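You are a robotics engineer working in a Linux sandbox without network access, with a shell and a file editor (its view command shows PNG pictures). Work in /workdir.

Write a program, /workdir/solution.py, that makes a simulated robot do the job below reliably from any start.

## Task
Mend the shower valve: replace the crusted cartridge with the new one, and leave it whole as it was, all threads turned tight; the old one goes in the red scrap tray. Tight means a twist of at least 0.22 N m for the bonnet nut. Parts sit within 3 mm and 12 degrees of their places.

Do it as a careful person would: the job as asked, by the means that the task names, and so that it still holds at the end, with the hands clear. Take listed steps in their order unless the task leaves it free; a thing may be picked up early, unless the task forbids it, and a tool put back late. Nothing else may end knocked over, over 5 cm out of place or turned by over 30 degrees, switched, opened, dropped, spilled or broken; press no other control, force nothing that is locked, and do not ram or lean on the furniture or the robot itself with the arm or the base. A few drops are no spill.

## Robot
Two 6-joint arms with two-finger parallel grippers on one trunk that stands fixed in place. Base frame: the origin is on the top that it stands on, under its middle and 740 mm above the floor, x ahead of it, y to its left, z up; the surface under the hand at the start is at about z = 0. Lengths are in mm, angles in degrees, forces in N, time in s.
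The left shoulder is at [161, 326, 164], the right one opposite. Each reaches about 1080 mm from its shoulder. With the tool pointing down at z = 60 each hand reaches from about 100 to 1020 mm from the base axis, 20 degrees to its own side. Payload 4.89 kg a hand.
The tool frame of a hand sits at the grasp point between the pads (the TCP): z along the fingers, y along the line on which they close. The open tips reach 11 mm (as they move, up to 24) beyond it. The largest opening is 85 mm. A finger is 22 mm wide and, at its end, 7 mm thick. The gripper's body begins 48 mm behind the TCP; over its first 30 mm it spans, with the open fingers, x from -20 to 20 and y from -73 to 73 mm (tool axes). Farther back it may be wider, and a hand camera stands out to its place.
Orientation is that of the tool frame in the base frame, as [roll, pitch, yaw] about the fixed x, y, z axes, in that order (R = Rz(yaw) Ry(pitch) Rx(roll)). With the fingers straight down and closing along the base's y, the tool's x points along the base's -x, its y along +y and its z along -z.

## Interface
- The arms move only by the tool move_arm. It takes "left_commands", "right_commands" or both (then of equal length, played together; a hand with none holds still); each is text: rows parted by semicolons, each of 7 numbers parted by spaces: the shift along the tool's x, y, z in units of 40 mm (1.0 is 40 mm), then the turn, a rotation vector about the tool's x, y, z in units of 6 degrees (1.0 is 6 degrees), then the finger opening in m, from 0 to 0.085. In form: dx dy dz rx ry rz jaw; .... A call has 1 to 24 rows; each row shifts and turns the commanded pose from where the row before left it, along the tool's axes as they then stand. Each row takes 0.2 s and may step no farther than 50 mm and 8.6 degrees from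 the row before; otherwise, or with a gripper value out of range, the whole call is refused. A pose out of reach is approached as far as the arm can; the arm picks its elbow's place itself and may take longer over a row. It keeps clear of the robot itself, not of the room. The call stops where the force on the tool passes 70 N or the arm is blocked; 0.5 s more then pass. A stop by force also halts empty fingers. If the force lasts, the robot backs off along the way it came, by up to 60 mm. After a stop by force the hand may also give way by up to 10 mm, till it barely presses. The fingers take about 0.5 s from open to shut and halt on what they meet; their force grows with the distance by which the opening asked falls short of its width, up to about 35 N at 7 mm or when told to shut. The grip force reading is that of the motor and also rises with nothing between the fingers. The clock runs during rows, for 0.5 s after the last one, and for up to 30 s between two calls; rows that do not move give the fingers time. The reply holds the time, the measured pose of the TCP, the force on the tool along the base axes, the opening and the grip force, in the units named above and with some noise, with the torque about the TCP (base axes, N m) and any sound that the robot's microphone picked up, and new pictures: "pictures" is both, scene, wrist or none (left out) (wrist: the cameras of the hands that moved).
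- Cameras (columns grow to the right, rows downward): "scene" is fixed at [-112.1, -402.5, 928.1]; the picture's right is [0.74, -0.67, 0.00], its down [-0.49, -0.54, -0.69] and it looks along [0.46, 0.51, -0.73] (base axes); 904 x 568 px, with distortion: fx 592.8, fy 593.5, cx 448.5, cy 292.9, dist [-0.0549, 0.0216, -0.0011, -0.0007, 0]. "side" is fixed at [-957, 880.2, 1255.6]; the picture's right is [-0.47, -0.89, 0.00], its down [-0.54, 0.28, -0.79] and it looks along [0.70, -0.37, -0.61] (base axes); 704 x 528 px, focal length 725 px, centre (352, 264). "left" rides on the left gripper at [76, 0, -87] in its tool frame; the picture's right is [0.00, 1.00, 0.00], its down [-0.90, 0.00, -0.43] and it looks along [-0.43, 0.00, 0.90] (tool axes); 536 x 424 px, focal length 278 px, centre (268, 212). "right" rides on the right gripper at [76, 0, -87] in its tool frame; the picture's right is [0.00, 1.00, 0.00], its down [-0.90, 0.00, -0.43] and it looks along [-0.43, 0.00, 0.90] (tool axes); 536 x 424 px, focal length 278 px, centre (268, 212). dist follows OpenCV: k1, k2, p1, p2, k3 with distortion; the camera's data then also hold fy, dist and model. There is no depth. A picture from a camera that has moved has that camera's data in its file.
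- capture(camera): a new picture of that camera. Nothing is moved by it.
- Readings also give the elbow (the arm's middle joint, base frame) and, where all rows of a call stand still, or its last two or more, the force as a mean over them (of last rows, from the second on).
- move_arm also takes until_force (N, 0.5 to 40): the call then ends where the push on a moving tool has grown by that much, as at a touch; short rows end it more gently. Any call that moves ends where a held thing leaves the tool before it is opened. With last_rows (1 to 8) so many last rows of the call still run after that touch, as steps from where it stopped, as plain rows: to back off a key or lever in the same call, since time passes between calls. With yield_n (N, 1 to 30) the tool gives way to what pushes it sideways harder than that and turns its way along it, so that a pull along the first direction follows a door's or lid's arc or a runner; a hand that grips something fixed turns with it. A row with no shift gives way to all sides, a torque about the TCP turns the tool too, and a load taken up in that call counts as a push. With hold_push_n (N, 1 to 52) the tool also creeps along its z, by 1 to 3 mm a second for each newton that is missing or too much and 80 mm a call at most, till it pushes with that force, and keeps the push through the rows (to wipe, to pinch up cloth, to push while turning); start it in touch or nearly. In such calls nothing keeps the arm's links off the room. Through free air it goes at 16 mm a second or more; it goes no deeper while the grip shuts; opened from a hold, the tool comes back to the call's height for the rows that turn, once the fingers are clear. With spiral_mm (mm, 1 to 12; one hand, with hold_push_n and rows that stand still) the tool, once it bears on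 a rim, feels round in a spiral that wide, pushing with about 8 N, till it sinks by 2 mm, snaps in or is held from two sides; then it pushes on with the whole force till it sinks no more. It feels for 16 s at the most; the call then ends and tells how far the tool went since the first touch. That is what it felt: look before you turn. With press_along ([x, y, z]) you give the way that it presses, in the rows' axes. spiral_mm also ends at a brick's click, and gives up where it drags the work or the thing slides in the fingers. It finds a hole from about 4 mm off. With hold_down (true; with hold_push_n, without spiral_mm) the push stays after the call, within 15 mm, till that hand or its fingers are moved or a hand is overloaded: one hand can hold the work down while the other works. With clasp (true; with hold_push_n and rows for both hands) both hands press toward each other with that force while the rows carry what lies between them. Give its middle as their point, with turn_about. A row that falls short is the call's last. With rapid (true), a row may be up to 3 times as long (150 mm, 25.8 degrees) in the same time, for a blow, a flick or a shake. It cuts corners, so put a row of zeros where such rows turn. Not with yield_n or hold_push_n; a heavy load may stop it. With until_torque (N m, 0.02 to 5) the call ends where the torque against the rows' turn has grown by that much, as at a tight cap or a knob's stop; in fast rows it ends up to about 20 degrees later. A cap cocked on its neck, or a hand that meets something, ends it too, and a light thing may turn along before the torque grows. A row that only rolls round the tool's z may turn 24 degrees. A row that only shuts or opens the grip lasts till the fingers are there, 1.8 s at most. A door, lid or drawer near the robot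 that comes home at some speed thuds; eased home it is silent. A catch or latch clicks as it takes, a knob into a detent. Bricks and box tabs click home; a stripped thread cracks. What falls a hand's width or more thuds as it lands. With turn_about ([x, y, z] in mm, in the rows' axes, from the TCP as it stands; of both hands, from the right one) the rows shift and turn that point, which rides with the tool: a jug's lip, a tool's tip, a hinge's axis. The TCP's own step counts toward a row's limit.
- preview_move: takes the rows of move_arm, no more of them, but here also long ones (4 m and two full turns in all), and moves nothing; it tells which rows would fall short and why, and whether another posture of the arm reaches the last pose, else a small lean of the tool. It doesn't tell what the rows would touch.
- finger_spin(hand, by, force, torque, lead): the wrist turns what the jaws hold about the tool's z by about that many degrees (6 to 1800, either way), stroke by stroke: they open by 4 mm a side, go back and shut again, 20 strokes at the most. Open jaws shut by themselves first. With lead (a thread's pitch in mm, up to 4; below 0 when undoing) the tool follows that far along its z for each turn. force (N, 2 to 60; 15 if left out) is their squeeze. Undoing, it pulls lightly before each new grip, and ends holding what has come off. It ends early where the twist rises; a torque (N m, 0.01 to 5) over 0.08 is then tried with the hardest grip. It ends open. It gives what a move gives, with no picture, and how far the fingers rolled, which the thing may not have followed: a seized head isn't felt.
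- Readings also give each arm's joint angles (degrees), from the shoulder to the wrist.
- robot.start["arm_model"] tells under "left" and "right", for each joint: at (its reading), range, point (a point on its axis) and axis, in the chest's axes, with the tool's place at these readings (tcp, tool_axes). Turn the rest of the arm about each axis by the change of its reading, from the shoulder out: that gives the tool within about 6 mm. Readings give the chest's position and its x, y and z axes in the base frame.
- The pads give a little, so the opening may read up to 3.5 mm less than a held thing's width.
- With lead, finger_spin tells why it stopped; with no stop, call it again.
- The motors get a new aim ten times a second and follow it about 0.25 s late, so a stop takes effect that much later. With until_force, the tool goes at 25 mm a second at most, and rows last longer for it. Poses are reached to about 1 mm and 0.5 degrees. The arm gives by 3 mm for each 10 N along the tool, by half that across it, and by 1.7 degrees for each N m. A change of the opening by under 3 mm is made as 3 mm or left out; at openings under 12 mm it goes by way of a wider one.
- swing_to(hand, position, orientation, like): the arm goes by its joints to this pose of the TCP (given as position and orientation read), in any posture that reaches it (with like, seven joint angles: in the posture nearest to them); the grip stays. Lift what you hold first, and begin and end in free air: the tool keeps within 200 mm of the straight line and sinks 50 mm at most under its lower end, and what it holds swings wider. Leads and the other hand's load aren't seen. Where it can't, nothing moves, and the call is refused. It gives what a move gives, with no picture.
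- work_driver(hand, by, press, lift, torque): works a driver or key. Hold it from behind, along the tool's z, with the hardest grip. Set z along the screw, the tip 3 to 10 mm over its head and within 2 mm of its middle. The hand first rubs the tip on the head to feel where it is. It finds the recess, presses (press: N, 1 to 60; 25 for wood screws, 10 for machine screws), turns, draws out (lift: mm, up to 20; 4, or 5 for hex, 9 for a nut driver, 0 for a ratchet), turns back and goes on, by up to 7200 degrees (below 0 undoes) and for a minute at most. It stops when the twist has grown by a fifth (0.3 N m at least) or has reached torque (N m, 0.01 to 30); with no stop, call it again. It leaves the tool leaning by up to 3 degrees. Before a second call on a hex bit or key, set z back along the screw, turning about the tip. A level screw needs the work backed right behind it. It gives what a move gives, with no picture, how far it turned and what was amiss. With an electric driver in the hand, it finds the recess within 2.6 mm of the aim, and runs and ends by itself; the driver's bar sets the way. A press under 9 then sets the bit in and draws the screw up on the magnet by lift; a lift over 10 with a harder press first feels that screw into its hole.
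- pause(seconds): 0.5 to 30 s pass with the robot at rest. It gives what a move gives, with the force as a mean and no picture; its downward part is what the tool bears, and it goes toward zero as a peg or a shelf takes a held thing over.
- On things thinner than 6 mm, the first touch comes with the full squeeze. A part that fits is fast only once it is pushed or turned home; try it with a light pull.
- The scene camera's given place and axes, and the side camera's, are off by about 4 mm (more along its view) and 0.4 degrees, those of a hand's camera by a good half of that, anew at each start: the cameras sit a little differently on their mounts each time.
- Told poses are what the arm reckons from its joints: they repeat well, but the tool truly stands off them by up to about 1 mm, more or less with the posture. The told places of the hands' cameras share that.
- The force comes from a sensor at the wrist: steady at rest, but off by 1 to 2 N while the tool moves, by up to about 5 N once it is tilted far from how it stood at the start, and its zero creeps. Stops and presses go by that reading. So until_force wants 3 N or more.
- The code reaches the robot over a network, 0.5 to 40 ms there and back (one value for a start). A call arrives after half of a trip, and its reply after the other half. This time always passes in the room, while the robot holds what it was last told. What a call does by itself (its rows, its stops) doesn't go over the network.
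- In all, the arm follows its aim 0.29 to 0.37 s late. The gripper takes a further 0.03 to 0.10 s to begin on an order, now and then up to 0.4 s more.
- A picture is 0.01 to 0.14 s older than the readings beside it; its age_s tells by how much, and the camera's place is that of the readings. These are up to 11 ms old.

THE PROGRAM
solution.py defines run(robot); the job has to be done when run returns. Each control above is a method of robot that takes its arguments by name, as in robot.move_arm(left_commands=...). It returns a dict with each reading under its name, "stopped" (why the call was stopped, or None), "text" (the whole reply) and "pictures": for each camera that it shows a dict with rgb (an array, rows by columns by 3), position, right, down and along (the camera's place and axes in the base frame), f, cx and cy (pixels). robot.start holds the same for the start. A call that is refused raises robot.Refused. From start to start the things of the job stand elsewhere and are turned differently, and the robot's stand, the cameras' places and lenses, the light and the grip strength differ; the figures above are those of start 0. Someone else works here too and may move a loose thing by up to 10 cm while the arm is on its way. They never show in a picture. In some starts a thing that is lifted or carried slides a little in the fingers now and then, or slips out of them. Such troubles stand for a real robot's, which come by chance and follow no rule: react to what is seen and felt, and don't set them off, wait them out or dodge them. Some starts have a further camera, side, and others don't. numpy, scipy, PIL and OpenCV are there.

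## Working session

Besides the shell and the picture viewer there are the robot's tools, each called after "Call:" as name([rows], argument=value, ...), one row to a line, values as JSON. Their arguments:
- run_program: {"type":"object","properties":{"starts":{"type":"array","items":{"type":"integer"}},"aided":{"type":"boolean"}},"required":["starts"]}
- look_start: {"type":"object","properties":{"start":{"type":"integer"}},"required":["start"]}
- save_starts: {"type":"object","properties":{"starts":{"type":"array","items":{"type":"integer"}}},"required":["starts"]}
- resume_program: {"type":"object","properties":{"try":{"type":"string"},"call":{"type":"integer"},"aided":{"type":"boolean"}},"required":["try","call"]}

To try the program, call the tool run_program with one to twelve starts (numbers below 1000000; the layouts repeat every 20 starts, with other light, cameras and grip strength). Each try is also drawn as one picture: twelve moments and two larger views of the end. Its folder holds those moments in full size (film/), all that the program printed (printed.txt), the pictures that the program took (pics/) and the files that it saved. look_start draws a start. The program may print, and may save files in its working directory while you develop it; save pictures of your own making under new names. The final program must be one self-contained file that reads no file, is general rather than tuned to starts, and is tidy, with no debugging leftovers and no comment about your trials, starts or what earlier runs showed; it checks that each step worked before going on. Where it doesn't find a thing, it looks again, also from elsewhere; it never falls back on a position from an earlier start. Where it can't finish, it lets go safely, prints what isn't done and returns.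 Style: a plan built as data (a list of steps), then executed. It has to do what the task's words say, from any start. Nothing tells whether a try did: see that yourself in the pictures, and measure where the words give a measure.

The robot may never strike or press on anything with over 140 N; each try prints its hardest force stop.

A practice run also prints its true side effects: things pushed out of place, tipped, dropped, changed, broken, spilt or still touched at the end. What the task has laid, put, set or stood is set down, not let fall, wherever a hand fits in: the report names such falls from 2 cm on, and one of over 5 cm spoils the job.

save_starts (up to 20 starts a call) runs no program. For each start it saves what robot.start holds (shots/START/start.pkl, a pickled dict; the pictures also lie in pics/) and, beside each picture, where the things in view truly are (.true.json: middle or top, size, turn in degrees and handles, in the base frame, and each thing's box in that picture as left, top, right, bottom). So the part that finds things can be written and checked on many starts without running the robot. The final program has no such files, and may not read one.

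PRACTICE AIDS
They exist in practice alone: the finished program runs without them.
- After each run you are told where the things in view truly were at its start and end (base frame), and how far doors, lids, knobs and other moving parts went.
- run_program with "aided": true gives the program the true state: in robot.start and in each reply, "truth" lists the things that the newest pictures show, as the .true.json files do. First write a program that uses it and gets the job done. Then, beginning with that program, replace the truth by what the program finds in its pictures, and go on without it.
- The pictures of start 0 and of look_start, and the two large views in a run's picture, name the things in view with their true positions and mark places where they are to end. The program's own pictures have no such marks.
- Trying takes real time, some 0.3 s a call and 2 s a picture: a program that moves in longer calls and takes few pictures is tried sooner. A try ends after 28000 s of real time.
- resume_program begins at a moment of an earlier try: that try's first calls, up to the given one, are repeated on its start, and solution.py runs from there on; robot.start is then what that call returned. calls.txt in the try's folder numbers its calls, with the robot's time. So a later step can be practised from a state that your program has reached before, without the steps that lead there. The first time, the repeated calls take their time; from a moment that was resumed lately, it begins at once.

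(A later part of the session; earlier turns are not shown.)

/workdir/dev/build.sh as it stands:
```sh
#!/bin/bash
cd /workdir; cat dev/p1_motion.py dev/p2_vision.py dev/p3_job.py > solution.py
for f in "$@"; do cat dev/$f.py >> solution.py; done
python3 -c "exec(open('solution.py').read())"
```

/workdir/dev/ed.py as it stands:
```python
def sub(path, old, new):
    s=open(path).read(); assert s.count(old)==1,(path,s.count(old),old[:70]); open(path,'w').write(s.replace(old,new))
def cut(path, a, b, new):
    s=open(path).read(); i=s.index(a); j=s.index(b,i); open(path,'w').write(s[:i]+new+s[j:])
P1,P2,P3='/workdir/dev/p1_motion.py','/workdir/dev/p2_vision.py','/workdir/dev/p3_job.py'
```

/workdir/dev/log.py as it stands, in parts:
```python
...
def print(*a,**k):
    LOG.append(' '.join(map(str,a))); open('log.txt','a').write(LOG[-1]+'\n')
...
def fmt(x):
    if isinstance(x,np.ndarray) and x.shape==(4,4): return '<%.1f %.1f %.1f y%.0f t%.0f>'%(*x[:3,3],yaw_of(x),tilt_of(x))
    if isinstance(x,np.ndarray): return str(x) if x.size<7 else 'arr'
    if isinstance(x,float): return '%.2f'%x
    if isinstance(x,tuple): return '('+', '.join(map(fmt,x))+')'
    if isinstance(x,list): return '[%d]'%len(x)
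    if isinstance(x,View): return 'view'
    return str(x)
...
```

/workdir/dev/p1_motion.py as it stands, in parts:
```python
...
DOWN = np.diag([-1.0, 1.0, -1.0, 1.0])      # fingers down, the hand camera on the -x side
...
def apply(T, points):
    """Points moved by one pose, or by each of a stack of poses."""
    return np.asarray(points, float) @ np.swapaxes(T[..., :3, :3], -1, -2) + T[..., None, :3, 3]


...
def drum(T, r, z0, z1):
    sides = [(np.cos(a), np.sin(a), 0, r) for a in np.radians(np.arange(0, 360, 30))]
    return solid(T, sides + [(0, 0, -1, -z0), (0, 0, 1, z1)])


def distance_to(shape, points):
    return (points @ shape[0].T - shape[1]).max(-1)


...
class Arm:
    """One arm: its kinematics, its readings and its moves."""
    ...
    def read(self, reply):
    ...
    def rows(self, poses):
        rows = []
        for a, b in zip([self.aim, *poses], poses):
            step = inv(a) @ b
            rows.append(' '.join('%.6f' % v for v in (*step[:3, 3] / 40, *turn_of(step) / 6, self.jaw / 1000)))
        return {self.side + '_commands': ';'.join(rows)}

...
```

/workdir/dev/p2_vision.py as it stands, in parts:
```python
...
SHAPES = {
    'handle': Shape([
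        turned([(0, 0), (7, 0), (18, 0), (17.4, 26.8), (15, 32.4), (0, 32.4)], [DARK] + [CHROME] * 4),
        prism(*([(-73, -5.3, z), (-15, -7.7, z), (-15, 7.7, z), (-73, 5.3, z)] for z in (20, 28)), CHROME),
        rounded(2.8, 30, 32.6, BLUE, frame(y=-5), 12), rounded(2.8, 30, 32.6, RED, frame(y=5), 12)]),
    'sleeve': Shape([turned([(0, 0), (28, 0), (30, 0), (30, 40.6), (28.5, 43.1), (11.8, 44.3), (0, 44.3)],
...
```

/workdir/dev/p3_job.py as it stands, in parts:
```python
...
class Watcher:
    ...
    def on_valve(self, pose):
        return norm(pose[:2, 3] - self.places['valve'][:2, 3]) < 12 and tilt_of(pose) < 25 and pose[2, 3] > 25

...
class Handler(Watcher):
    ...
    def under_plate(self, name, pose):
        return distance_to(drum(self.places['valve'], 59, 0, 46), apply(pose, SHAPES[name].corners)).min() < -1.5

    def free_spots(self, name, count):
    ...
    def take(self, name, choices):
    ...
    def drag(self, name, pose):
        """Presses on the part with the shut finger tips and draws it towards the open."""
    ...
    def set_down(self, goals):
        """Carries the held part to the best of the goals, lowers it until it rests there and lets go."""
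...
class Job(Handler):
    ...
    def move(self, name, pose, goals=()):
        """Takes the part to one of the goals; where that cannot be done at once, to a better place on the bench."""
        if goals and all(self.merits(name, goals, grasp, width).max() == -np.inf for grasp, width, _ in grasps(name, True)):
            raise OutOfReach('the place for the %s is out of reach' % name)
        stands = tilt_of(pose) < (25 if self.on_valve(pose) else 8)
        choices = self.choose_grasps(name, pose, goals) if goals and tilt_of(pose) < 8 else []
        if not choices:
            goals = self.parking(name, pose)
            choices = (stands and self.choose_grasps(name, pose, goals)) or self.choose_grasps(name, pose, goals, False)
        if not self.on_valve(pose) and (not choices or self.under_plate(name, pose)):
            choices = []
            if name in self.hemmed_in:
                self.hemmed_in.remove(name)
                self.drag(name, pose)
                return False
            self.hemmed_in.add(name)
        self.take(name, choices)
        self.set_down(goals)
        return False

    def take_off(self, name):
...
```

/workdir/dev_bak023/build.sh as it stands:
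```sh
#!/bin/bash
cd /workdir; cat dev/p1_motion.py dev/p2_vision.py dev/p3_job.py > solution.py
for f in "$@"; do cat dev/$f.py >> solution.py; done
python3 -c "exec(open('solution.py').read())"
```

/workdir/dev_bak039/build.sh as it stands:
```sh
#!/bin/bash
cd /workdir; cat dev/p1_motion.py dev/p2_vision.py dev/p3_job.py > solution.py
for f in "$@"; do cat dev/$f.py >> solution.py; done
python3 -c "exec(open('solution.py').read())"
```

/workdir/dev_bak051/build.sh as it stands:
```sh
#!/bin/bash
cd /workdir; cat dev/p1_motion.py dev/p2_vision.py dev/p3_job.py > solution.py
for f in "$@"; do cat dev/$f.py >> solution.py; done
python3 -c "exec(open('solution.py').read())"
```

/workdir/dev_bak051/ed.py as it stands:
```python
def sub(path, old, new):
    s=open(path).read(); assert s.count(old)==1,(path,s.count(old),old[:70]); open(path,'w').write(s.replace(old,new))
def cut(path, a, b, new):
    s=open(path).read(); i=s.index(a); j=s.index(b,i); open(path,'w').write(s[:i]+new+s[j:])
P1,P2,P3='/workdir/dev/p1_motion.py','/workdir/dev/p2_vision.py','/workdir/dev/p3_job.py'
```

```bash
cd /workdir && cut -c1-220 runs/052_start200/log.txt
```

```text
resumed <100.8 264.4 269.8 y-30 t0> <101.0 264.5 269.9 y-30 t0>
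    recognise(handle, [ 45.63 323.15  18.06], [2]) -> (0.82, <44.1 323.4 18.1 y78 t90>)  [c7 v2 6.7s] v2
    locate(handle) -> <44.1 323.4 18.1 y78 t90>  [c7 v2 7.4s] mid [ 14.29 312.81  13.26] TRUE [13.0, 313.0, 13.0] y78.0 t90
    choose_grasps(handle, <44.1 323.4 18.1 y78 t90>, [540], False) -> [0]  [c7 v2 0.5s] []
  trouble: no way to the handle
    let_go() -> None  [c9 v2 0.0s] 
    change_arms(handle) -> None  [c11 v2 0.0s] 
    calibrate() -> [4]  [c24 v6 1.0s] <210.0 190.1 0.0 y-0 t0> mount [-2.01  0.94  0.78]
    recognise(handle, [ 44.07 323.4   18.05], [2]) -> (0.82, <45.0 322.3 14.0 y71 t89>)  [c33 v8 6.4s] v8
    locate(handle) -> <45.0 322.3 14.0 y71 t89>  [c33 v8 7.0s] mid [ 14.95 312.24  10.3 ] TRUE [13.0, 313.0, 13.0] y78.0 t90
    choose_grasps(handle, <45.0 322.3 14.0 y71 t89>, [540], False) -> [0]  [c33 v8 0.5s] []
      travel False <44.0 323.5 179.9 y90 t0> -> <-20.3 314.2 75.1 y-0 t0> 0.2s
      travel False <44.0 323.5 179.9 y90 t0> -> <-11.7 312.3 76.8 y-0 t0> 0.2s
      travel False <44.0 323.5 179.9 y90 t0> -> <-11.7 312.3 76.8 y180 t0> 0.2s
      travel False <44.0 323.5 179.9 y90 t0> -> <-20.3 314.2 75.1 y-0 t0> 0.2s
      travel False <44.0 323.5 179.9 y90 t0> -> <-11.7 312.3 76.8 y-0 t0> 0.2s
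      travel False <44.0 323.5 179.9 y90 t0> -> <-11.7 312.3 76.8 y180 t0> 0.2s
      travel False <44.0 323.5 179.9 y90 t0> -> <-20.3 314.2 75.1 y-0 t0> 0.2s
      travel False <44.0 323.5 179.9 y90 t0> -> <-11.7 312.3 76.8 y-0 t0> 0.2s
      travel False <44.0 323.5 179.9 y90 t0> -> <-11.7 312.3 76.8 y180 t0> 0.2s
      travel False <44.0 323.5 179.9 y90 t0> -> <-20.3 314.2 75.1 y-0 t0> 0.2s
      travel False <44.0 323.5 179.9 y90 t0> -> <-11.7 312.3 76.8 y180 t0> 0.2s
      travel False <44.0 323.5 179.9 y90 t0> -> <-11.7 312.3 76.8 y-0 t0> 0.2s
    drag(handle, <45.0 322.3 14.0 y71 t89>) raised, calls 33-141 <45.0 322.3 14.0 y71 t89> F [ 0.3  0.2 -0.2]
  trouble: no way to the handle
    let_go() -> None  [c144 v8 0.0s] 
    change_arms(handle) -> None  [c146 v8 0.0s] 
    calibrate() -> [4]  [c159 v12 1.2s] <209.4 190.4 0.0 y-0 t0> mount [ 0.51 -0.89 -2.98]
    recognise(handle, [ 45.05 322.35  14.02], [2]) -> (0.85, <44.3 323.9 18.2 y77 t90>)  [c170 v14 6.8s] v14
    locate(handle) -> <44.3 323.9 18.2 y77 t90>  [c170 v14 7.9s] mid [ 14.23 314.27  13.25] TRUE [13.0, 313.0, 13.0] y78.0 t90
    choose_grasps(handle, <44.3 323.9 18.2 y77 t90>, [540], False) -> [0]  [c170 v14 0.5s] []
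  trouble: no way to the handle
    let_go() -> None  [c172 v14 0.0s] 
    change_arms(handle) -> None  [c175 v14 0.0s] 
    calibrate() -> [4]  [c188 v18 1.0s] <210.0 190.2 0.0 y0 t0> mount [-2.12  1.03  0.82]
    recognise(handle, [ 44.31 323.89  18.19], [2]) -> (0.84, <44.0 323.1 13.0 y74 t89>)  [c197 v20 6.5s] v20
    locate(handle) -> <44.0 323.1 13.0 y74 t89>  [c197 v20 7.1s] mid [ 13.92 313.2    8.32] TRUE [13.0, 313.0, 13.0] y78.0 t90
    choose_grasps(handle, <44.0 323.1 13.0 y74 t89>, [540], False) -> [0]  [c197 v20 0.5s] []
      drag line True <-21.6 315.6 39.3 y1 t0> <-21.3 315.4 24.0 y-0 t0> [0.  0.  2.3] 0.0
      drag line False <-21.6 315.6 39.2 y1 t0> <-21.8 315.6 36.3 y0 t0> [ 0.  -1.9  7.8] 0.0
      drag line False <-14.5 272.7 39.4 y1 t0> <-14.0 271.2 36.3 y0 t0> [-0.2  2.4  6.8] 0.0
      drag line False <-14.4 271.3 106.7 y1 t0> <-14.0 271.2 106.3 y0 t0> [ 0.5 -0.6  0.5] 0.0
    drag(handle, <44.0 323.1 13.0 y74 t89>) -> None  [c208 v20 0.4s] <51.3 278.9 13.0 y74 t89> F [ 0.5 -0.6  0.5]
    recognise(handle, [ 51.26 278.86  12.96], [2]) -> (0.82, <50.3 291.5 17.6 y87 t90>)  [c214 v22 5.2s] v22
    locate(handle) -> <50.3 291.5 17.6 y87 t90>  [c214 v22 5.8s] mid [ 22.42 276.63  12.86] TRUE [20.0, 276.0, 13.0] y88.0 t90
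    choose_grasps(handle, <50.3 291.5 17.6 y87 t90>, [540], False) -> [18]  [c214 v22 3.5s] tool <12.7 269.4 28.5 y-3 t10> w8
      travel False <50.7 279.1 110.2 y120 t0> -> <0.6 270.0 97.4 y-3 t10> 0.3s
      travel False <50.7 279.1 110.2 y120 t0> -> <0.6 270.0 97.4 y177 t10> 0.1s
      travel False <50.7 279.1 110.2 y120 t0> -> <-13.2 270.7 95.0 y177 t10> 0.1s
      travel False <50.7 279.1 110.2 y120 t0> -> <-13.2 270.7 95.0 y-3 t10> 0.3s
      travel False <50.7 279.1 110.2 y120 t0> -> <14.9 277.3 92.0 y177 t25> 0.2s
      travel False <50.7 279.1 110.2 y120 t0> -> <35.3 276.3 98.4 y177 t10> 0.2s
  trouble: no way to the handle
    let_go() -> None  [c298 v22 0.0s] 
    change_arms(handle) -> None  [c300 v22 0.0s] 
    calibrate() -> [3]  [c310 v25 1.1s] <209.6 190.4 0.0 y-0 t0> mount [ 0.56 -0.83 -2.72]
    recognise(handle, [ 50.29 291.55  17.61], [2]) -> (0.84, <50.0 291.3 18.1 y88 t90>)  [c323 v27 5.6s] v27
    locate(handle) -> <50.0 291.3 18.1 y88 t90>  [c323 v27 6.3s] mid [ 22.43 275.88  13.35] TRUE [20.0, 276.0, 13.0] y88.0 t90
    choose_grasps(handle, <50.0 291.3 18.1 y88 t90>, [540], False) -> [0]  [c323 v27 0.4s] []
  trouble: no way to the handle
    let_go() -> None  [c325 v27 0.0s] 
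    change_arms(handle) -> None  [c327 v27 0.0s] 
    calibrate() -> [4]  [c340 v31 0.9s] <209.9 190.3 0.0 y0 t0> mount [-1.91  0.61  0.84]
    recognise(handle, [ 50.04 291.29  18.09], [2]) -> (0.79, <53.2 288.0 4.9 y-60 t87>)  [c348 v33 43.6s] v33
    locate(handle) -> <53.2 288.0 4.9 y-60 t87>  [c348 v33 44.2s] mid [ 24.19 274.81   7.7 ] TRUE [20.0, 276.0, 13.0] y88.0 t90
    choose_grasps(handle, <53.2 288.0 4.9 y-60 t87>, [540], False) -> [4]  [c348 v33 1.4s] tool <-9.6 271.7 27.5 y174 t5> w8
      travel False <84.6 271.5 109.9 y-30 t0> -> <-4.3 274.7 97.2 y174 t5> 0.4s
      travel False <84.6 271.5 109.9 y-30 t0> -> <9.6 273.2 96.2 y-6 t5> 0.2s
      travel False <84.6 271.5 109.9 y-30 t0> -> <-4.3 274.7 97.2 y-6 t5> 0.2s
      travel False <84.6 271.5 109.9 y-30 t0> -> <9.6 273.2 96.2 y174 t5> 0.4s
  trouble: no way to the handle
    let_go() -> None  [c394 v33 0.0s] 
    change_arms(handle) -> None  [c396 v33 0.0s] 
    calibrate() -> [4]  [c409 v37 1.1s] <209.8 190.5 0.0 y-0 t0> mount [ 0.53 -0.4  -2.74]
    recognise(handle, [ 53.18 287.99   4.93], [2]) -> (0.85, <49.0 291.6 18.6 y87 t90>)  [c415 v39 5.0s] v39
    locate(handle) -> <49.0 291.6 18.6 y87 t90>  [c415 v39 5.5s] mid [ 21.13 276.61  13.86] TRUE [20.0, 276.0, 13.0] y88.0 t90
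    choose_grasps(handle, <49.0 291.6 18.6 y87 t90>, [540], False) -> [0]  [c415 v39 0.4s] []
    drag(handle, <49.0 291.6 18.6 y87 t90>) raised, calls 415-415 <49.0 291.6 18.6 y87 t90> F [ 0.4 -0.5  0.5]
  trouble: no way to the handle
    let_go() -> None  [c417 v39 0.0s] 
    change_arms(handle) -> None  [c419 v39 0.0s] 
    calibrate() -> [4]  [c432 v43 0.9s] <210.0 190.1 0.0 y0 t0> mount [-2.03  0.25  0.71]
    recognise(handle, [ 48.97 291.57  18.62], [2]) -> (0.79, <52.6 289.8 16.6 y61 t86>)  [c439 v45 46.4s] v45
    locate(handle) -> <52.6 289.8 16.6 y61 t86>  [c439 v45 47.0s] mid [ 24.04 275.72  13.79] TRUE [20.0, 276.0, 13.0] y88.0 t90
    choose_grasps(handle, <52.6 289.8 16.6 y61 t86>, [540], False) -> [22]  [c439 v45 3.9s] tool <0.8 270.9 28.2 y-5 t9> w8
      travel False <84.0 271.6 110.1 y-30 t0> -> <-8.6 276.2 97.4 y-5 t9> 0.2s
      travel False <84.0 271.6 110.1 y-30 t0> -> <5.2 275.1 99.3 y-5 t9> 0.2s
      travel False <84.0 271.6 110.1 y-30 t0> -> <-8.6 276.2 97.4 y175 t9> 0.6s
      travel False <84.0 271.6 110.1 y-30 t0> -> <5.2 275.1 99.3 y175 t9> 0.6s
      travel False <84.0 271.6 110.1 y-30 t0> -> <-22.4 277.3 95.4 y-5 t9> 0.2s
      travel False <84.0 271.6 110.1 y-30 t0> -> <-22.4 277.3 95.4 y175 t9> 0.5s
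  trouble: no way to the handle
    let_go() -> None  [c520 v45 0.0s] 
    change_arms(handle) -> None  [c522 v45 0.0s] 
    calibrate() -> [3]  [c532 v48 1.0s] <209.7 190.5 0.0 y-0 t0> mount [ 0.74 -0.28 -2.71]
take the handle off False
calls 532 time 899.8 cpu 301
```

```bash
cd /workdir && cat >> dev/log.py <<'EOF'
_allowed=Arm.allowed; SEENP=set()
def allowed(self,poses):
    ok=_allowed(self,poses)
    if not ok:
        stride=int(np.ceil(len(poses)/24)); ps=poses[::-stride][::-1]
        t=self.robot.r.preview_move(**self.rows(ps))['text']
        if t not in SEENP: SEENP.add(t); print('        preview',len(ps),fmt(ps[-1]@DOWN),t[:420].replace('\n',' | '))
    return ok
if globals().get('PREVIEWS'): Arm.allowed=allowed
EOF
echo "PREVIEWS=True" > dev/pv.py; ls runs/052_start200/park*; sed -i 's/^ARM_X//' dev/log.py; python3 dev/mkres.py 052_start200 22 3 && echo "ARM_CHANGES=1" > dev/one.py && dev/build.sh spy pv log res one; head -3 runs/052_start200/calls.txt; tail -2 runs/052_start200/calls.txt
```

```text
runs/052_start200/park002.pkl
runs/052_start200/park008.pkl
runs/052_start200/park014.pkl
runs/052_start200/park020.pkl
runs/052_start200/park022.pkl
runs/052_start200/park027.pkl
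runs/052_start200/park033.pkl
runs/052_start200/park039.pkl
runs/052_start200/park045.pkl
1 1.3 s move_arm
2 2.5 s move_arm
3 2.5 s preview_move
652 899.0 s move_arm
653 899.8 s move_arm
```

Call:
resume_program(try="052_start200", call=335, aided=true)

```text
start 200: the program ran to its end; ended at 627 s after 144 calls; force stops 0; side effects: none; picture: runs/053_start200/film.png
truly, at the start (base frame, mm): new cartridge middle [189.0, -6.0, 41.0], turned -137.0 degrees; lever handle middle [182.0, 190.0, 113.0], turned -90.0 degrees; trim sleeve middle [210.0, 190.0, 72.0], turned -90.0 degrees; red scrap tray top [240.0, 428.0, 4.0], turned -74.0 degrees; green coil middle [410.0, 730.0, 14.0], turned -173.0 degrees; scrap tray middle [240.0, 428.0, 15.0], turned -74.0 degrees; leaflet middle [508.0, 85.0, 133.0], turned -76.0 degrees
truly, at the end (base frame, mm): new cartridge middle [189.0, -6.0, 41.0], turned -137.0 degrees; lever handle middle [20.0, 276.0, 13.0], turned -2.0 degrees; bonnet nut middle [210.0, 190.0, 71.0], turned -90.0 degrees; trim sleeve middle [210.0, 190.0, 72.0], turned -90.0 degrees; crusted cartridge middle [208.0, 190.0, 77.0], turned -90.0 degrees; red scrap tray top [240.0, 428.0, 4.0], turned -74.0 degrees; scrap tray middle [240.0, 428.0, 15.0], turned -74.0 degrees; leaflet middle [508.0, 85.0, 133.0], turned -76.0 degrees
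take the handle off False | calls 96 time 627.0 cpu 66 | troubles 1
```

```bash
cd /workdir && cut -c1-520 runs/053_start200/log.txt | head -50
```

```text
resumed <50.5 279.3 110.3 y120 t0> <50.7 279.1 110.2 y120 t0>
    recognise(handle, [ 50.29 291.55  17.61], [2]) -> (0.79, <50.6 291.1 15.7 y88 t90>)  [c7 v2 45.2s] v2
    locate(handle) -> <50.6 291.1 15.7 y88 t90>  [c7 v2 45.8s] mid [ 22.63 276.3   11.35] TRUE [20.0, 276.0, 13.0] y88.0 t90
    choose_grasps(handle, <50.6 291.1 15.7 y88 t90>, [540], False) -> [20]  [c7 v2 3.3s] tool <13.2 269.0 27.1 y177 t9> w8
        preview 15 <13.2 269.0 27.1 y177 t9> right hand would fall short: row 15 (row 15: the arm would meet the robot's body; short by 35.0 mm and 0.0 degrees; no clear posture reaches the last pose from here; it does with the tool turned by [15.0, -1.0, 2.0] degrees about the base axes)
        preview 18 <13.2 269.0 27.1 y177 t9> right hand would fall short: row 18 (row 18: the arm would meet the robot's body; short by 35.0 mm and 0.0 degrees; no clear posture reaches the last pose from here; it does with the tool turned by [15.0, -1.0, 2.0] degrees about the base axes)
        preview 20 <13.2 269.0 27.1 y177 t9> right hand would fall short: row 20 (row 20: the arm would meet the robot's body; short by 34.0 mm and 0.0 degrees; no clear posture reaches the last pose from here; it does with the tool turned by [15.0, -1.0, 2.0] degrees about the base axes)
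        preview 12 <13.2 269.0 27.1 y177 t9> right hand would fall short: row 12 (row 12: the arm would meet the robot's body; short by 34.0 mm and 0.0 degrees; no clear posture reaches the last pose from here; it does with the tool turned by [15.0, -1.0, 2.0] degrees about the base axes)
        preview 12 <13.2 269.0 27.1 y177 t9> right hand would fall short: row 12 (row 12: the arm would meet the robot's body; short by 35.0 mm and 0.0 degrees; no clear posture reaches the last pose from here; it does with the tool turned by [15.0, -1.0, 2.0] degrees about the base axes)
        preview 15 <13.2 269.0 27.1 y177 t9> right hand would fall short: row 15 (row 15: the arm would meet the robot's body; short by 34.0 mm and 0.0 degrees; no clear posture reaches the last pose from here; it does with the tool turned by [15.0, -1.0, 2.0] degrees about the base axes)
      travel False <50.0 291.9 180.1 y120 t0> -> <2.4 269.4 96.3 y177 t9> 0.2s
        preview 19 <13.2 269.0 27.1 y-3 t9> right hand would fall short: row 19 (row 19: the arm would meet the robot's body; short by 41.0 mm and 0.0 degrees; no clear posture reaches the last pose from here; it does with the tool turned by [15.0, -1.0, 2.0] degrees about the base axes)
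        preview 23 <13.2 269.0 27.1 y-3 t9> right hand would fall short: row 23 (row 23: the arm would meet the robot's body; short by 36.0 mm and 0.0 degrees; no clear posture reaches the last pose from here; it does with the tool turned by [15.0, -1.0, 2.0] degrees about the base axes)
        preview 13 <13.2 269.0 27.1 y-3 t9> right hand would fall short: row 13 (row 13: the arm would meet the robot's body; short by 38.0 mm and 0.0 degrees; no clear posture reaches the last pose from here; it does with the tool turned by [15.0, -1.0, 2.0] degrees about the base axes)
        preview 14 <13.2 269.0 27.1 y-3 t9> right hand would fall short: row 14 (row 14: the arm would meet the robot's body; short by 35.0 mm and 0.0 degrees; no clear posture reaches the last pose from here; it does with the tool turned by [15.0, -1.0, 2.0] degrees about the base axes)
        preview 18 <2.4 269.4 96.3 y-3 t9> right hand would fall short: row 12, 13 (row 12: the arm would meet the other arm; short by 12.0 mm and 7.0 degrees; another posture of the arm reaches the last pose)
        preview 19 <13.2 269.0 27.1 y-3 t9> right hand would fall short: row 19 (row 19: the arm would meet the robot's body; short by 36.0 mm and 0.0 degrees; no clear posture reaches the last pose from here; it does with the tool turned by [15.0, -1.0, 2.0] degrees about the base axes)
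        preview 19 <13.2 269.0 27.1 y-3 t9> right hand would fall short: row 19 (row 19: the arm would meet the robot's body; short by 39.0 mm and 0.0 degrees; no clear posture reaches the last pose from here; it does with the tool turned by [15.0, -1.0, 2.0] degrees about the base axes)
      travel False <50.0 291.9 180.1 y120 t0> -> <2.4 269.4 96.3 y-3 t9> 0.2s
        preview 16 <16.6 276.6 90.6 y177 t24> right hand would fall short: row 15 (row 15: the arm would meet the other arm; short by 30.0 mm and 0.0 degrees; another posture of the arm reaches the last pose)
        preview 19 <16.6 276.6 90.6 y177 t24> right hand would fall short: row 18 (row 18: the arm would meet the other arm; short by 30.0 mm and 0.0 degrees; another posture of the arm reaches the last pose)
        preview 21 <16.6 276.6 90.6 y177 t24> right hand would fall short: row 20 (row 20: the arm would meet the other arm; short by 31.0 mm and 0.0 degrees; another posture of the arm reaches the last pose)
        preview 13 <44.9 275.4 26.6 y177 t24> right hand would fall short: row 13 (row 13: the arm would meet the robot's body; short by 70.0 mm and 0.0 degrees; no clear posture reaches the last pose from here)
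      travel False <50.0 291.9 180.1 y120 t0> -> <16.6 276.6 90.6 y177 t24> 0.2s
        preview 11 <79.3 273.3 92.1 y177 t21> right hand would fall short: row 7, 8, 9, 10 (row 7: the arm would meet the other arm; short by 9.0 mm and 6.0 degrees; another posture of the arm reaches the last pose)
        preview 15 <79.3 273.3 92.1 y177 t21> right hand would fall short: row 13, 14 (row 13: the arm would meet the other arm; short by 4.0 mm and 0.0 degrees; another posture of the arm reaches the last pose)
        preview 18 <79.3 273.3 92.1 y177 t21> right hand would fall short: row 16, 17 (row 16: the arm would meet the other arm; short by 4.0 mm and 0.0 degrees; another posture of the arm reaches the last pose)
        preview 20 <79.3 273.3 92.1 y177 t21> right hand would fall short: row 19 (row 19: the arm would meet the other arm; short by 32.0 mm and 0.0 degrees; another posture of the arm reaches the last pose)
        preview 12 <54.1 274.9 26.8 y177 t21> right hand would fall short: row 12 (row 12: the arm would meet the robot's body; short by 57.0 mm and 0.0 degrees; no clear posture reaches the last pose from here)
      travel False <50.0 291.9 180.1 y120 t0> -> <79.3 273.3 92.1 y177 t21> 0.2s
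        preview 14 <37.1 275.5 96.6 y177 t9> right hand would fall short: row 12, 13 (row 12: the arm would meet the other arm; short by 24.0 mm and 0.0 degrees; no clear posture reaches the last pose from here; it does with the tool turned by [15.0, -1.0, 2.0] degrees about the base axes)
        preview 17 <37.1 275.5 96.6 y177 t9> right hand would fall short: row 15, 16 (row 15: the arm would meet the other arm; short by 24.0 mm and 0.0 degrees; no clear posture reaches the last pose from here; it does with the tool turned by [15.0, -1.0, 2.0] degrees about the base axes)
        preview 19 <37.1 275.5 96.6 y177 t9> right hand would fall short: row 17, 18 (row 17: the arm would meet the other arm; short by 22.0 mm and 0.0 degrees; no clear posture reaches the last pose from here; it does with the tool turned by [15.0, -1.0, 2.0] degrees about the base axes)
        preview 11 <37.1 275.5 96.6 y177 t9> right hand would fall short: row 9, 10 (row 9: the arm would meet the other arm; short by 20.0 mm and 5.0 degrees; no clear posture reaches the last pose from here; it does with the tool turned by [15.0, -1.0, 2.0] degrees about the base axes)
        preview 11 <37.1 275.5 96.6 y177 t9> right hand would fall short: row 10 (row 10: the arm would meet the other arm; short by 12.0 mm and 3.0 degrees; no clear posture reaches the last pose from here; it does with the tool turned by [15.0, -1.0, 2.0] degrees about the base axes)
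        preview 11 <37.1 275.5 96.6 y177 t9> right hand would fall short: row 10 (row 10: the arm would meet the other arm; short by 9.0 mm and 2.0 degrees; no clear posture reaches the last pose from here; it does with the tool turned by [15.0, -1.0, 2.0] degrees about the base axes)
        preview 11 <37.1 275.5 96.6 y177 t9> right hand would fall short: row 10 (row 10: the arm would meet the other arm; short by 15.0 mm and 3.0 degrees; no clear posture reaches the last pose from here; it does with the tool turned by [15.0, -1.0, 2.0] degrees about the base axes)
        preview 14 <37.1 275.5 96.6 y177 t9> right hand would fall short: row 12, 13 (row 12: the arm would meet the other arm; short by 23.0 mm and 0.0 degrees; no clear posture reaches the last pose from here; it does with the tool turned by [15.0, -1.0, 2.0] degrees about the base axes)
      travel False <50.0 291.9 180.1 y120 t0> -> <37.1 275.5 96.6 y177 t9> 0.2s
        preview 24 <79.3 273.3 92.1 y-3 t21> right hand would fall short: row 22, 23 (row 22: the arm would meet the other arm; short by 4.0 mm and 0.0 degrees; another posture of the arm reaches the last pose)
        preview 14 <79.3 273.3 92.1 y-3 t21> right hand would fall short: row 14 (row 14: the arm would meet the other arm; short by 32.0 mm and 0.0 degrees; another posture of the arm reaches the last pose)
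        preview 15 <79.3 273.3 92.1 y-3 t21> right hand would fall short: row 15 (row 15: the arm would meet the other arm; short by 32.0 mm and 0.0 degrees; another posture of the arm reaches the last pose)
        preview 21 <54.1 274.9 26.8 y-3 t21> right hand would fall short: row 21 (row 21: the arm would meet the robot's body; short by 57.0 mm and 0.0 degrees; no clear posture reaches the last pose from here)
        preview 21 <54.1 274.9 26.8 y-3 t21> right hand would fall short: row 21 (row 21: the arm would meet the robot's body; short by 58.0 mm and 0.0 degrees; no clear posture reaches the last pose from here)
        preview 24 <79.3 273.3 92.1 y-3 t21> right hand would fall short: row 23 (row 23: the arm would meet the other arm; short by 29.0 mm and 0.0 degrees; another posture of the arm reaches the last pose)
      travel False <50.0 291.9 180.1 y120 t0> -> <79.3 273.3 92.1 y-3 t21> 0.3s
  trouble: no way to the handle
    let_go() -> None  [c84 v2 0.0s] 
    change_arms(handle) -> None  [c86 v2 0.0s] 
    calibrate() -> [3]  [c96 v5 1.0s] <209.6 190.5 0.0 y0 t0> mount [ 0.65 -1.01 -2.62]
```

```bash
cd /workdir && cat > /tmp/e2.py <<'EOF'
exec(open('/workdir/dev/ed.py').read())
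sub(P3,'''        if not self.on_valve(pose) and (not choices or self.under_plate(name, pose)):
            choices = []
            if name in self.hemmed_in:
                self.hemmed_in.remove(name)
                self.drag(name, pose)
                return False
            self.hemmed_in.add(name)
        self.take(name, choices)
        self.set_down(goals)
        return False
''','''        try:
            self.take(name, [] if self.under_plate(name, pose) else choices)
        except OutOfReach:
            if self.on_valve(pose) or name not in self.hemmed_in:
                self.hemmed_in.add(name)
                raise
            self.drag(name, pose)
        else:
            self.set_down(goals)
        return False
''')
sub(P3,'''        return distance_to(drum(self.places['valve'], 59, 0, 46), apply(pose, SHAPES[name].corners)).min() < -1.5
''','''        depth = -distance_to(drum(self.places['valve'], 59, 0, 46), apply(pose, SHAPES[name].corners)).min()
        return depth > 1.5 and not self.on_valve(pose)
''')
EOF
python3 /tmp/e2.py && python3 dev/mkres.py 051_start200 36 3 && dev/build.sh spy log res
```

```text
(no output)
```

Call:
resume_program(try="051_start200", call=121, aided=true)

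```text
start 200: the program ran to its end; ended at 492 s after 182 calls; force stops 0; side effects: none; picture: runs/054_start200/film.png
truly, at the start (base frame, mm): new cartridge middle [189.0, -6.0, 41.0], turned -137.0 degrees; lever handle middle [182.0, 190.0, 113.0], turned -90.0 degrees; trim sleeve middle [210.0, 190.0, 72.0], turned -90.0 degrees; red scrap tray top [240.0, 428.0, 4.0], turned -74.0 degrees; green coil middle [410.0, 730.0, 14.0], turned -173.0 degrees; scrap tray middle [240.0, 428.0, 15.0], turned -74.0 degrees; leaflet middle [508.0, 85.0, 133.0], turned -76.0 degrees
truly, at the end (base frame, mm): new cartridge middle [189.0, -6.0, 41.0], turned -137.0 degrees; lever handle middle [337.0, -90.0, 16.0], turned 2.0 degrees; trim sleeve middle [210.0, 190.0, 72.0], turned -90.0 degrees; crusted cartridge middle [208.0, 190.0, 77.0], turned -90.0 degrees; red scrap tray top [240.0, 428.0, 4.0], turned -74.0 degrees; leaflet middle [508.0, 85.0, 133.0], turned -76.0 degrees
take the handle off True | calls 182 time 491.7 cpu 138 | troubles 1
```

```bash
cd /workdir && cut -c1-220 runs/054_start200/log.txt | grep -v "travel False"
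```

```text
resumed <100.8 264.4 269.8 y-30 t0> <101.0 264.5 269.9 y-30 t0>
    recognise(handle, [ 45.63 323.15  18.06], [2]) -> (0.82, <44.4 323.0 18.0 y76 t90>)  [c7 v2 6.7s] v2
    locate(handle) -> <44.4 323.0 18.0 y76 t90>  [c7 v2 7.3s] mid [ 14.36 313.09  13.32] TRUE [13.0, 313.0, 13.0] y78.0 t90
    choose_grasps(handle, <44.4 323.0 18.0 y76 t90>, [540], False) -> [0]  [c7 v2 0.4s] []
  trouble: no way to the handle
    let_go() -> None  [c9 v2 0.0s] 
    change_arms(handle) -> None  [c11 v2 0.0s] 
    calibrate() -> [4]  [c24 v6 1.0s] <210.1 190.1 0.0 y-0 t0> mount [-1.93  0.81  0.86]
    recognise(handle, [ 44.39 322.99  18.02], [2]) -> (0.84, <44.1 322.9 14.1 y78 t90>)  [c33 v8 5.3s] v8
    locate(handle) -> <44.1 322.9 14.1 y78 t90>  [c33 v8 5.9s] mid [ 14.14 312.99   9.01] TRUE [13.0, 313.0, 13.0] y78.0 t90
    choose_grasps(handle, <44.1 322.9 14.1 y78 t90>, [540], False) -> [0]  [c33 v8 0.4s] []
      drag line True <-21.6 314.6 39.5 y1 t0> <-21.1 315.2 24.8 y-0 t0> [-0.1 -0.8  1.9] 0.0
      drag line False <-22.0 314.6 39.3 y1 t0> <-21.3 315.1 36.5 y0 t0> [ 1.3 -1.4  6.7] 0.0
      drag line False <-14.8 272.2 39.1 y1 t0> <-13.5 270.7 36.5 y0 t0> [-0.7  1.7  6.3] 0.0
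      drag line False <-14.8 270.4 106.2 y1 t0> <-13.5 270.7 106.5 y0 t0> [ 0.4 -0.2 -0.4] 0.0
    drag(handle, <44.1 322.9 14.1 y78 t90>) -> None  [c44 v8 0.4s] <51.7 278.4 14.1 y78 t90> F [ 0.4 -0.2 -0.4]
    recognise(handle, [ 51.71 278.44  14.05], [2]) -> (0.85, <46.7 299.6 11.6 y139 t93>)  [c50 v10 4.5s] v10
    locate(handle) -> <46.7 299.6 11.6 y139 t93>  [c50 v10 5.0s] mid [ 21.24 280.37   9.47] TRUE [20.0, 278.0, 13.0] y94.0 t90
    choose_grasps(handle, <46.7 299.6 11.6 y139 t93>, [540], False) -> [4]  [c50 v10 1.2s] tool <14.9 271.1 25.8 y-173 t4> w8
      drag line True <22.5 274.7 53.0 y180 t0> <22.9 274.5 22.0 y180 t0> [ 0.4 -0.1  0.6] 0.0
      drag line False <22.2 274.9 52.7 y180 t0> <23.0 274.5 50.0 y180 t0> [-0.4 -1.   3.8] 0.0
      drag line False <31.2 230.3 51.3 y180 t0> <30.8 230.2 50.0 y180 t0> [ 0.4 -0.3 -0.2] 0.0
      drag line False <31.0 230.3 120.5 y180 t0> <30.8 230.2 120.0 y180 t0> [ 0.5  0.  -0.7] 0.0
    drag(handle, <46.7 299.6 11.6 y139 t93>) -> None  [c118 v10 0.3s] <54.5 255.3 11.6 y139 t93> F [ 0.5  0.  -0.7]
    recognise(handle, [ 54.54 255.34  11.56], [2]) -> (0.78, <49.9 295.0 18.1 y97 t90>)  [c124 v12 43.2s] v12
    locate(handle) -> <49.9 295.0 18.1 y97 t90>  [c124 v12 43.7s] mid [ 25.24 275.12  13.43] TRUE [23.0, 275.0, 13.0] y98.0 t90
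    choose_grasps(handle, <49.9 295.0 18.1 y97 t90>, [540], False) -> [16]  [c124 v12 3.1s] tool <17.0 266.2 29.1 y8 t10> w8
      travel True <341.2 -108.2 59.4 y90 t60> -> <340.8 -108.5 60.0 y90 t60> 3.3s
    lower(3.00, 5) -> True  [c173 v16 0.0s] at <344.0 -60.3 8.2 y90 t30> F [-0.1 -1.3  2.5]
    recognise(handle, [343.85 -60.5    9.  ], [2]) -> (0.83, <336.1 -61.8 0.2 y92 t0>)  [c182 v19 5.1s] v19
    locate(handle) -> <336.0 -61.7 0.0 y92 t0>  [c182 v19 5.6s] mid [336.93 -89.19  16.3 ] TRUE [337.0, -90.0, 16.0] y92.0 t0
take the handle off True
calls 182 time 491.7 cpu 138
```

```bash
cd /workdir && dev/build.sh spy log
```

```text
(no output)
```

Call:
run_program(starts=[312,313,314,315,316,317,318,319,300,303,305,309], aided=true)

```text
start 312: the program ran to its end; ended at 749 s after 434 calls; force stops 0; side effects: none; picture: runs/055_start312/film.png
truly, at the start (base frame, mm): new cartridge middle [201.0, -65.0, 41.0], turned 122.0 degrees; lever handle middle [282.0, -110.0, 113.0], turned -90.0 degrees; trim sleeve middle [310.0, -110.0, 72.0], turned -90.0 degrees; red scrap tray top [172.0, 117.0, 4.0], turned -74.0 degrees; leaflet middle [645.0, -122.0, 133.0], turned -93.0 degrees
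truly, at the end (base frame, mm): new cartridge middle [309.0, -110.0, 77.0], turned -88.0 degrees; lever handle middle [282.0, -111.0, 114.0], turned -89.0 degrees; trim sleeve middle [310.0, -110.0, 72.0], turned -90.0 degrees; crusted cartridge middle [168.0, 117.0, 45.0], turned -104.0 degrees; red scrap tray top [172.0, 117.0, 4.0], turned -74.0 degrees; leaflet middle [645.0, -122.0, 133.0], turned -93.0 degrees
the valve is mended | calls 434 time 749.4 cpu 51 | troubles 0

start 313: the program ran to its end; ended at 832 s after 467 calls; force stops 0; side effects: none; picture: runs/055_start313/film.png
truly, at the start (base frame, mm): new cartridge middle [124.0, 131.0, 41.0], turned 43.0 degrees; lever handle middle [282.0, 190.0, 113.0], turned -90.0 degrees; trim sleeve middle [310.0, 190.0, 72.0], turned -90.0 degrees; red scrap tray top [430.0, 485.0, 4.0], turned -78.0 degrees; scrap tray middle [430.0, 485.0, 15.0], turned -78.0 degrees; leaflet middle [580.0, 141.0, 133.0], turned -71.0 degrees; green coil middle [510.0, 730.0, 14.0], turned -173.0 degrees
truly, at the end (base frame, mm): new cartridge middle [309.0, 190.0, 77.0], turned -89.0 degrees; lever handle middle [282.0, 190.0, 114.0], turned -90.0 degrees; trim sleeve middle [310.0, 190.0, 72.0], turned -90.0 degrees; crusted cartridge middle [431.0, 487.0, 45.0], turned -138.0 degrees; red scrap tray top [430.0, 485.0, 4.0], turned -78.0 degrees; leaflet middle [580.0, 141.0, 133.0], turned -71.0 degrees
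the valve is mended | calls 467 time 832.1 cpu 49 | troubles 0

start 314: the program ran to its end; ended at 787 s after 434 calls; force stops 1, the hardest at 70 N; side effects: none; picture: runs/055_start314/film.png
truly, at the start (base frame, mm): new cartridge middle [242.0, -241.0, 41.0], turned -26.0 degrees; lever handle middle [232.0, -60.0, 113.0], turned -90.0 degrees; trim sleeve middle [260.0, -60.0, 72.0], turned -90.0 degrees; red scrap tray top [218.0, 235.0, 4.0], turned -118.0 degrees; leaflet middle [541.0, -41.0, 133.0], turned -86.0 degrees
truly, at the end (base frame, mm): new cartridge middle [259.0, -60.0, 77.0], turned -91.0 degrees; lever handle middle [232.0, -60.0, 114.0], turned -90.0 degrees; trim sleeve middle [260.0, -60.0, 72.0], turned -90.0 degrees; crusted cartridge middle [218.0, 236.0, 45.0], turned -178.0 degrees; red scrap tray top [218.0, 235.0, 4.0], turned -118.0 degrees; leaflet middle [541.0, -41.0, 133.0], turned -86.0 degrees
the valve is mended | calls 434 time 787.1 cpu 50 | troubles 0

start 315: the program ran to its end; ended at 798 s after 457 calls; force stops 0; side effects: none; picture: runs/055_start315/film.png
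truly, at the start (base frame, mm): new cartridge middle [331.0, -184.0, 41.0], turned 99.0 degrees; lever handle middle [282.0, -10.0, 113.0], turned -90.0 degrees; trim sleeve middle [310.0, -10.0, 72.0], turned -90.0 degrees; red scrap tray top [254.0, 232.0, 4.0], turned -64.0 degrees; leaflet middle [593.0, -113.0, 133.0], turned -80.0 degrees; green coil middle [510.0, 530.0, 14.0], turned -173.0 degrees; scrap tray middle [254.0, 232.0, 15.0], turned -64.0 degrees
truly, at the end (base frame, mm): new cartridge middle [308.0, -10.0, 77.0], turned -89.0 degrees; lever handle middle [281.0, -10.0, 114.0], turned -90.0 degrees; trim sleeve middle [310.0, -10.0, 72.0], turned -90.0 degrees; crusted cartridge middle [253.0, 231.0, 45.0], turned -34.0 degrees; red scrap tray top [254.0, 232.0, 4.0], turned -64.0 degrees; leaflet middle [593.0, -113.0, 133.0], turned -80.0 degrees; scrap tray middle [254.0, 232.0, 15.0], turned -64.0 degrees
the valve is mended | calls 457 time 798.3 cpu 53 | troubles 1

start 316: the program ran to its end; ended at 824 s after 469 calls; force stops 0; side effects: none; picture: runs/055_start316/film.png
truly, at the start (base frame, mm): new cartridge middle [86.0, 145.0, 41.0], turned -129.0 degrees; lever handle middle [182.0, 140.0, 113.0], turned -90.0 degrees; trim sleeve middle [210.0, 140.0, 72.0], turned -90.0 degrees; red scrap tray top [286.0, 374.0, 4.0], turned -103.0 degrees; leaflet middle [527.0, 120.0, 133.0], turned -83.0 degrees; green coil middle [410.0, 680.0, 14.0], turned -173.0 degrees
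truly, at the end (base frame, mm): new cartridge middle [209.0, 140.0, 77.0], turned -91.0 degrees; lever handle middle [182.0, 140.0, 114.0], turned -91.0 degrees; trim sleeve middle [210.0, 140.0, 72.0], turned -94.0 degrees; crusted cartridge middle [289.0, 374.0, 45.0], turned 137.0 degrees; red scrap tray top [286.0, 374.0, 4.0], turned -103.0 degrees; leaflet middle [527.0, 120.0, 133.0], turned -83.0 degrees; scrap tray middle [286.0, 374.0, 15.0], turned -103.0 degrees
the valve is mended | calls 469 time 823.9 cpu 72 | troubles 0

start 317: the program ran to its end; ended at 864 s after 462 calls; force stops 0; side effects: none; picture: runs/055_start317/film.png
truly, at the start (base frame, mm): new cartridge middle [370.0, -222.0, 41.0], turned 111.0 degrees; lever handle middle [282.0, -10.0, 113.0], turned -90.0 degrees; trim sleeve middle [310.0, -10.0, 72.0], turned -90.0 degrees; red scrap tray top [259.0, 274.0, 4.0], turned -88.0 degrees; leaflet middle [592.0, -124.0, 133.0], turned -110.0 degrees; scrap tray middle [259.0, 274.0, 15.0], turned -88.0 degrees; green coil middle [510.0, 530.0, 14.0], turned -173.0 degrees
truly, at the end (base frame, mm): new cartridge middle [308.0, -10.0, 77.0], turned -90.0 degrees; lever handle middle [282.0, -10.0, 114.0], turned -90.0 degrees; trim sleeve middle [310.0, -10.0, 72.0], turned -90.0 degrees; crusted cartridge middle [260.0, 273.0, 45.0], turned -58.0 degrees; red scrap tray top [259.0, 274.0, 4.0], turned -88.0 degrees; leaflet middle [592.0, -124.0, 133.0], turned -110.0 degrees
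the valve is mended | calls 462 time 864.5 cpu 109 | troubles 1

start 318: the program ran to its end; ended at 805 s after 435 calls; force stops 0; side effects: none; picture: runs/055_start318/film.png
truly, at the start (base frame, mm): new cartridge middle [119.0, -220.0, 41.0], turned 118.0 degrees; lever handle middle [282.0, -110.0, 113.0], turned -90.0 degrees; trim sleeve middle [310.0, -110.0, 72.0], turned -90.0 degrees; red scrap tray top [196.0, 156.0, 4.0], turned -120.0 degrees; leaflet middle [536.0, -183.0, 133.0], turned -109.0 degrees
truly, at the end (base frame, mm): lever handle middle [282.0, -110.0, 114.0], turned -90.0 degrees; trim sleeve middle [310.0, -110.0, 72.0], turned -90.0 degrees; crusted cartridge middle [198.0, 155.0, 45.0], turned 90.0 degrees; red scrap tray top [196.0, 156.0, 4.0], turned -120.0 degrees; leaflet middle [536.0, -183.0, 133.0], turned -109.0 degrees
the valve is mended | calls 435 time 804.9 cpu 52 | troubles 0

start 319: the program ran to its end; ended at 751 s after 418 calls; force stops 0; side effects: none; picture: runs/055_start319/film.png
truly, at the start (base frame, mm): new cartridge middle [306.0, -225.0, 41.0], turned 116.0 degrees; lever handle middle [232.0, -60.0, 113.0], turned -90.0 degrees; trim sleeve middle [260.0, -60.0, 72.0], turned -90.0 degrees; red scrap tray top [194.0, 177.0, 4.0], turned -75.0 degrees; leaflet middle [504.0, -161.0, 133.0], turned -93.0 degrees
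truly, at the end (base frame, mm): new cartridge middle [258.0, -60.0, 77.0], turned -90.0 degrees; lever handle middle [231.0, -60.0, 114.0], turned -90.0 degrees; trim sleeve middle [260.0, -60.0, 72.0], turned -90.0 degrees; crusted cartridge middle [193.0, 178.0, 45.0], turned -135.0 degrees; red scrap tray top [194.0, 177.0, 4.0], turned -75.0 degrees; leaflet middle [504.0, -161.0, 133.0], turned -93.0 degrees; scrap tray middle [194.0, 177.0, 15.0], turned -75.0 degrees
the valve is mended | calls 418 time 751.4 cpu 60 | troubles 0

start 300: the program ran to its end; ended at 807 s after 497 calls; force stops 0; side effects: none; picture: runs/055_start300/film.png
truly, at the start (base frame, mm): new cartridge middle [189.0, -6.0, 41.0], turned -137.0 degrees; lever handle middle [182.0, 190.0, 113.0], turned -90.0 degrees; trim sleeve middle [210.0, 190.0, 72.0], turned -90.0 degrees; red scrap tray top [240.0, 428.0, 4.0], turned -74.0 degrees; scrap tray middle [240.0, 428.0, 15.0], turned -74.0 degrees; green coil middle [410.0, 730.0, 14.0], turned -173.0 degrees; leaflet middle [508.0, 85.0, 133.0], turned -76.0 degrees
truly, at the end (base frame, mm): new cartridge middle [208.0, 190.0, 77.0], turned -90.0 degrees; lever handle middle [181.0, 190.0, 113.0], turned -90.0 degrees; trim sleeve middle [210.0, 190.0, 72.0], turned -95.0 degrees; crusted cartridge middle [287.0, 412.0, 45.0], turned 46.0 degrees; red scrap tray top [240.0, 428.0, 4.0], turned -74.0 degrees; leaflet middle [508.0, 85.0, 133.0], turned -76.0 degrees; scrap tray middle [240.0, 428.0, 15.0], turned -74.0 degrees
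the valve is mended | calls 497 time 807.0 cpu 63 | troubles 0

start 303: the program ran to its end; ended at 803 s after 460 calls; force stops 0; side effects: none; picture: runs/055_start303/film.png
truly, at the start (base frame, mm): new cartridge middle [342.0, -224.0, 41.0], turned -160.0 degrees; lever handle middle [232.0, -60.0, 113.0], turned -90.0 degrees; trim sleeve middle [260.0, -60.0, 72.0], turned -90.0 degrees; red scrap tray top [183.0, 206.0, 4.0], turned -105.0 degrees; leaflet middle [585.0, -44.0, 133.0], turned -97.0 degrees
truly, at the end (base frame, mm): new cartridge middle [258.0, -60.0, 77.0], turned -90.0 degrees; lever handle middle [232.0, -60.0, 114.0], turned -91.0 degrees; trim sleeve middle [260.0, -60.0, 72.0], turned -90.0 degrees; crusted cartridge middle [186.0, 203.0, 45.0], turned 45.0 degrees; red scrap tray top [183.0, 206.0, 4.0], turned -105.0 degrees; leaflet middle [585.0, -44.0, 133.0], turned -97.0 degrees
the valve is mended | calls 460 time 803.2 cpu 92 | troubles 1

start 305: the program ran to its end; ended at 818 s after 457 calls; force stops 0; side effects: none; picture: runs/055_start305/film.png
truly, at the start (base frame, mm): new cartridge middle [375.0, -76.0, 41.0], turned -30.0 degrees; lever handle middle [281.0, 190.0, 113.0], turned -90.0 degrees; trim sleeve middle [310.0, 190.0, 72.0], turned -90.0 degrees; red scrap tray top [328.0, 459.0, 4.0], turned -72.0 degrees; scrap tray middle [328.0, 459.0, 15.0], turned -72.0 degrees; leaflet middle [604.0, 324.0, 133.0], turned -83.0 degrees; green coil middle [510.0, 731.0, 14.0], turned -173.0 degrees
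truly, at the end (base frame, mm): new cartridge middle [308.0, 190.0, 77.0], turned -94.0 degrees; lever handle middle [282.0, 190.0, 114.0], turned -90.0 degrees; trim sleeve middle [310.0, 190.0, 72.0], turned -90.0 degrees; crusted cartridge middle [329.0, 457.0, 45.0], turned 23.0 degrees; red scrap tray top [328.0, 459.0, 4.0], turned -72.0 degrees; leaflet middle [604.0, 324.0, 133.0], turned -83.0 degrees
the valve is mended | calls 457 time 817.9 cpu 84 | troubles 1

start 309: the program ran to its end; ended at 745 s after 418 calls; force stops 0; side effects: none; picture: runs/055_start309/film.png
truly, at the start (base frame, mm): new cartridge middle [157.0, -318.0, 41.0], turned -45.0 degrees; lever handle middle [282.0, -110.0, 113.0], turned -90.0 degrees; trim sleeve middle [310.0, -110.0, 72.0], turned -90.0 degrees; red scrap tray top [202.0, 170.0, 4.0], turned -78.0 degrees; leaflet middle [554.0, -196.0, 133.0], turned -100.0 degrees
truly, at the end (base frame, mm): new cartridge middle [308.0, -110.0, 77.0], turned -90.0 degrees; lever handle middle [282.0, -110.0, 114.0], turned -90.0 degrees; trim sleeve middle [310.0, -110.0, 72.0], turned -90.0 degrees; crusted cartridge middle [201.0, 171.0, 45.0], turned -138.0 degrees; red scrap tray top [202.0, 170.0, 4.0], turned -78.0 degrees; leaflet middle [554.0, -196.0, 133.0], turned -100.0 degrees
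the valve is mended | calls 418 time 745.2 cpu 51 | troubles 0
```

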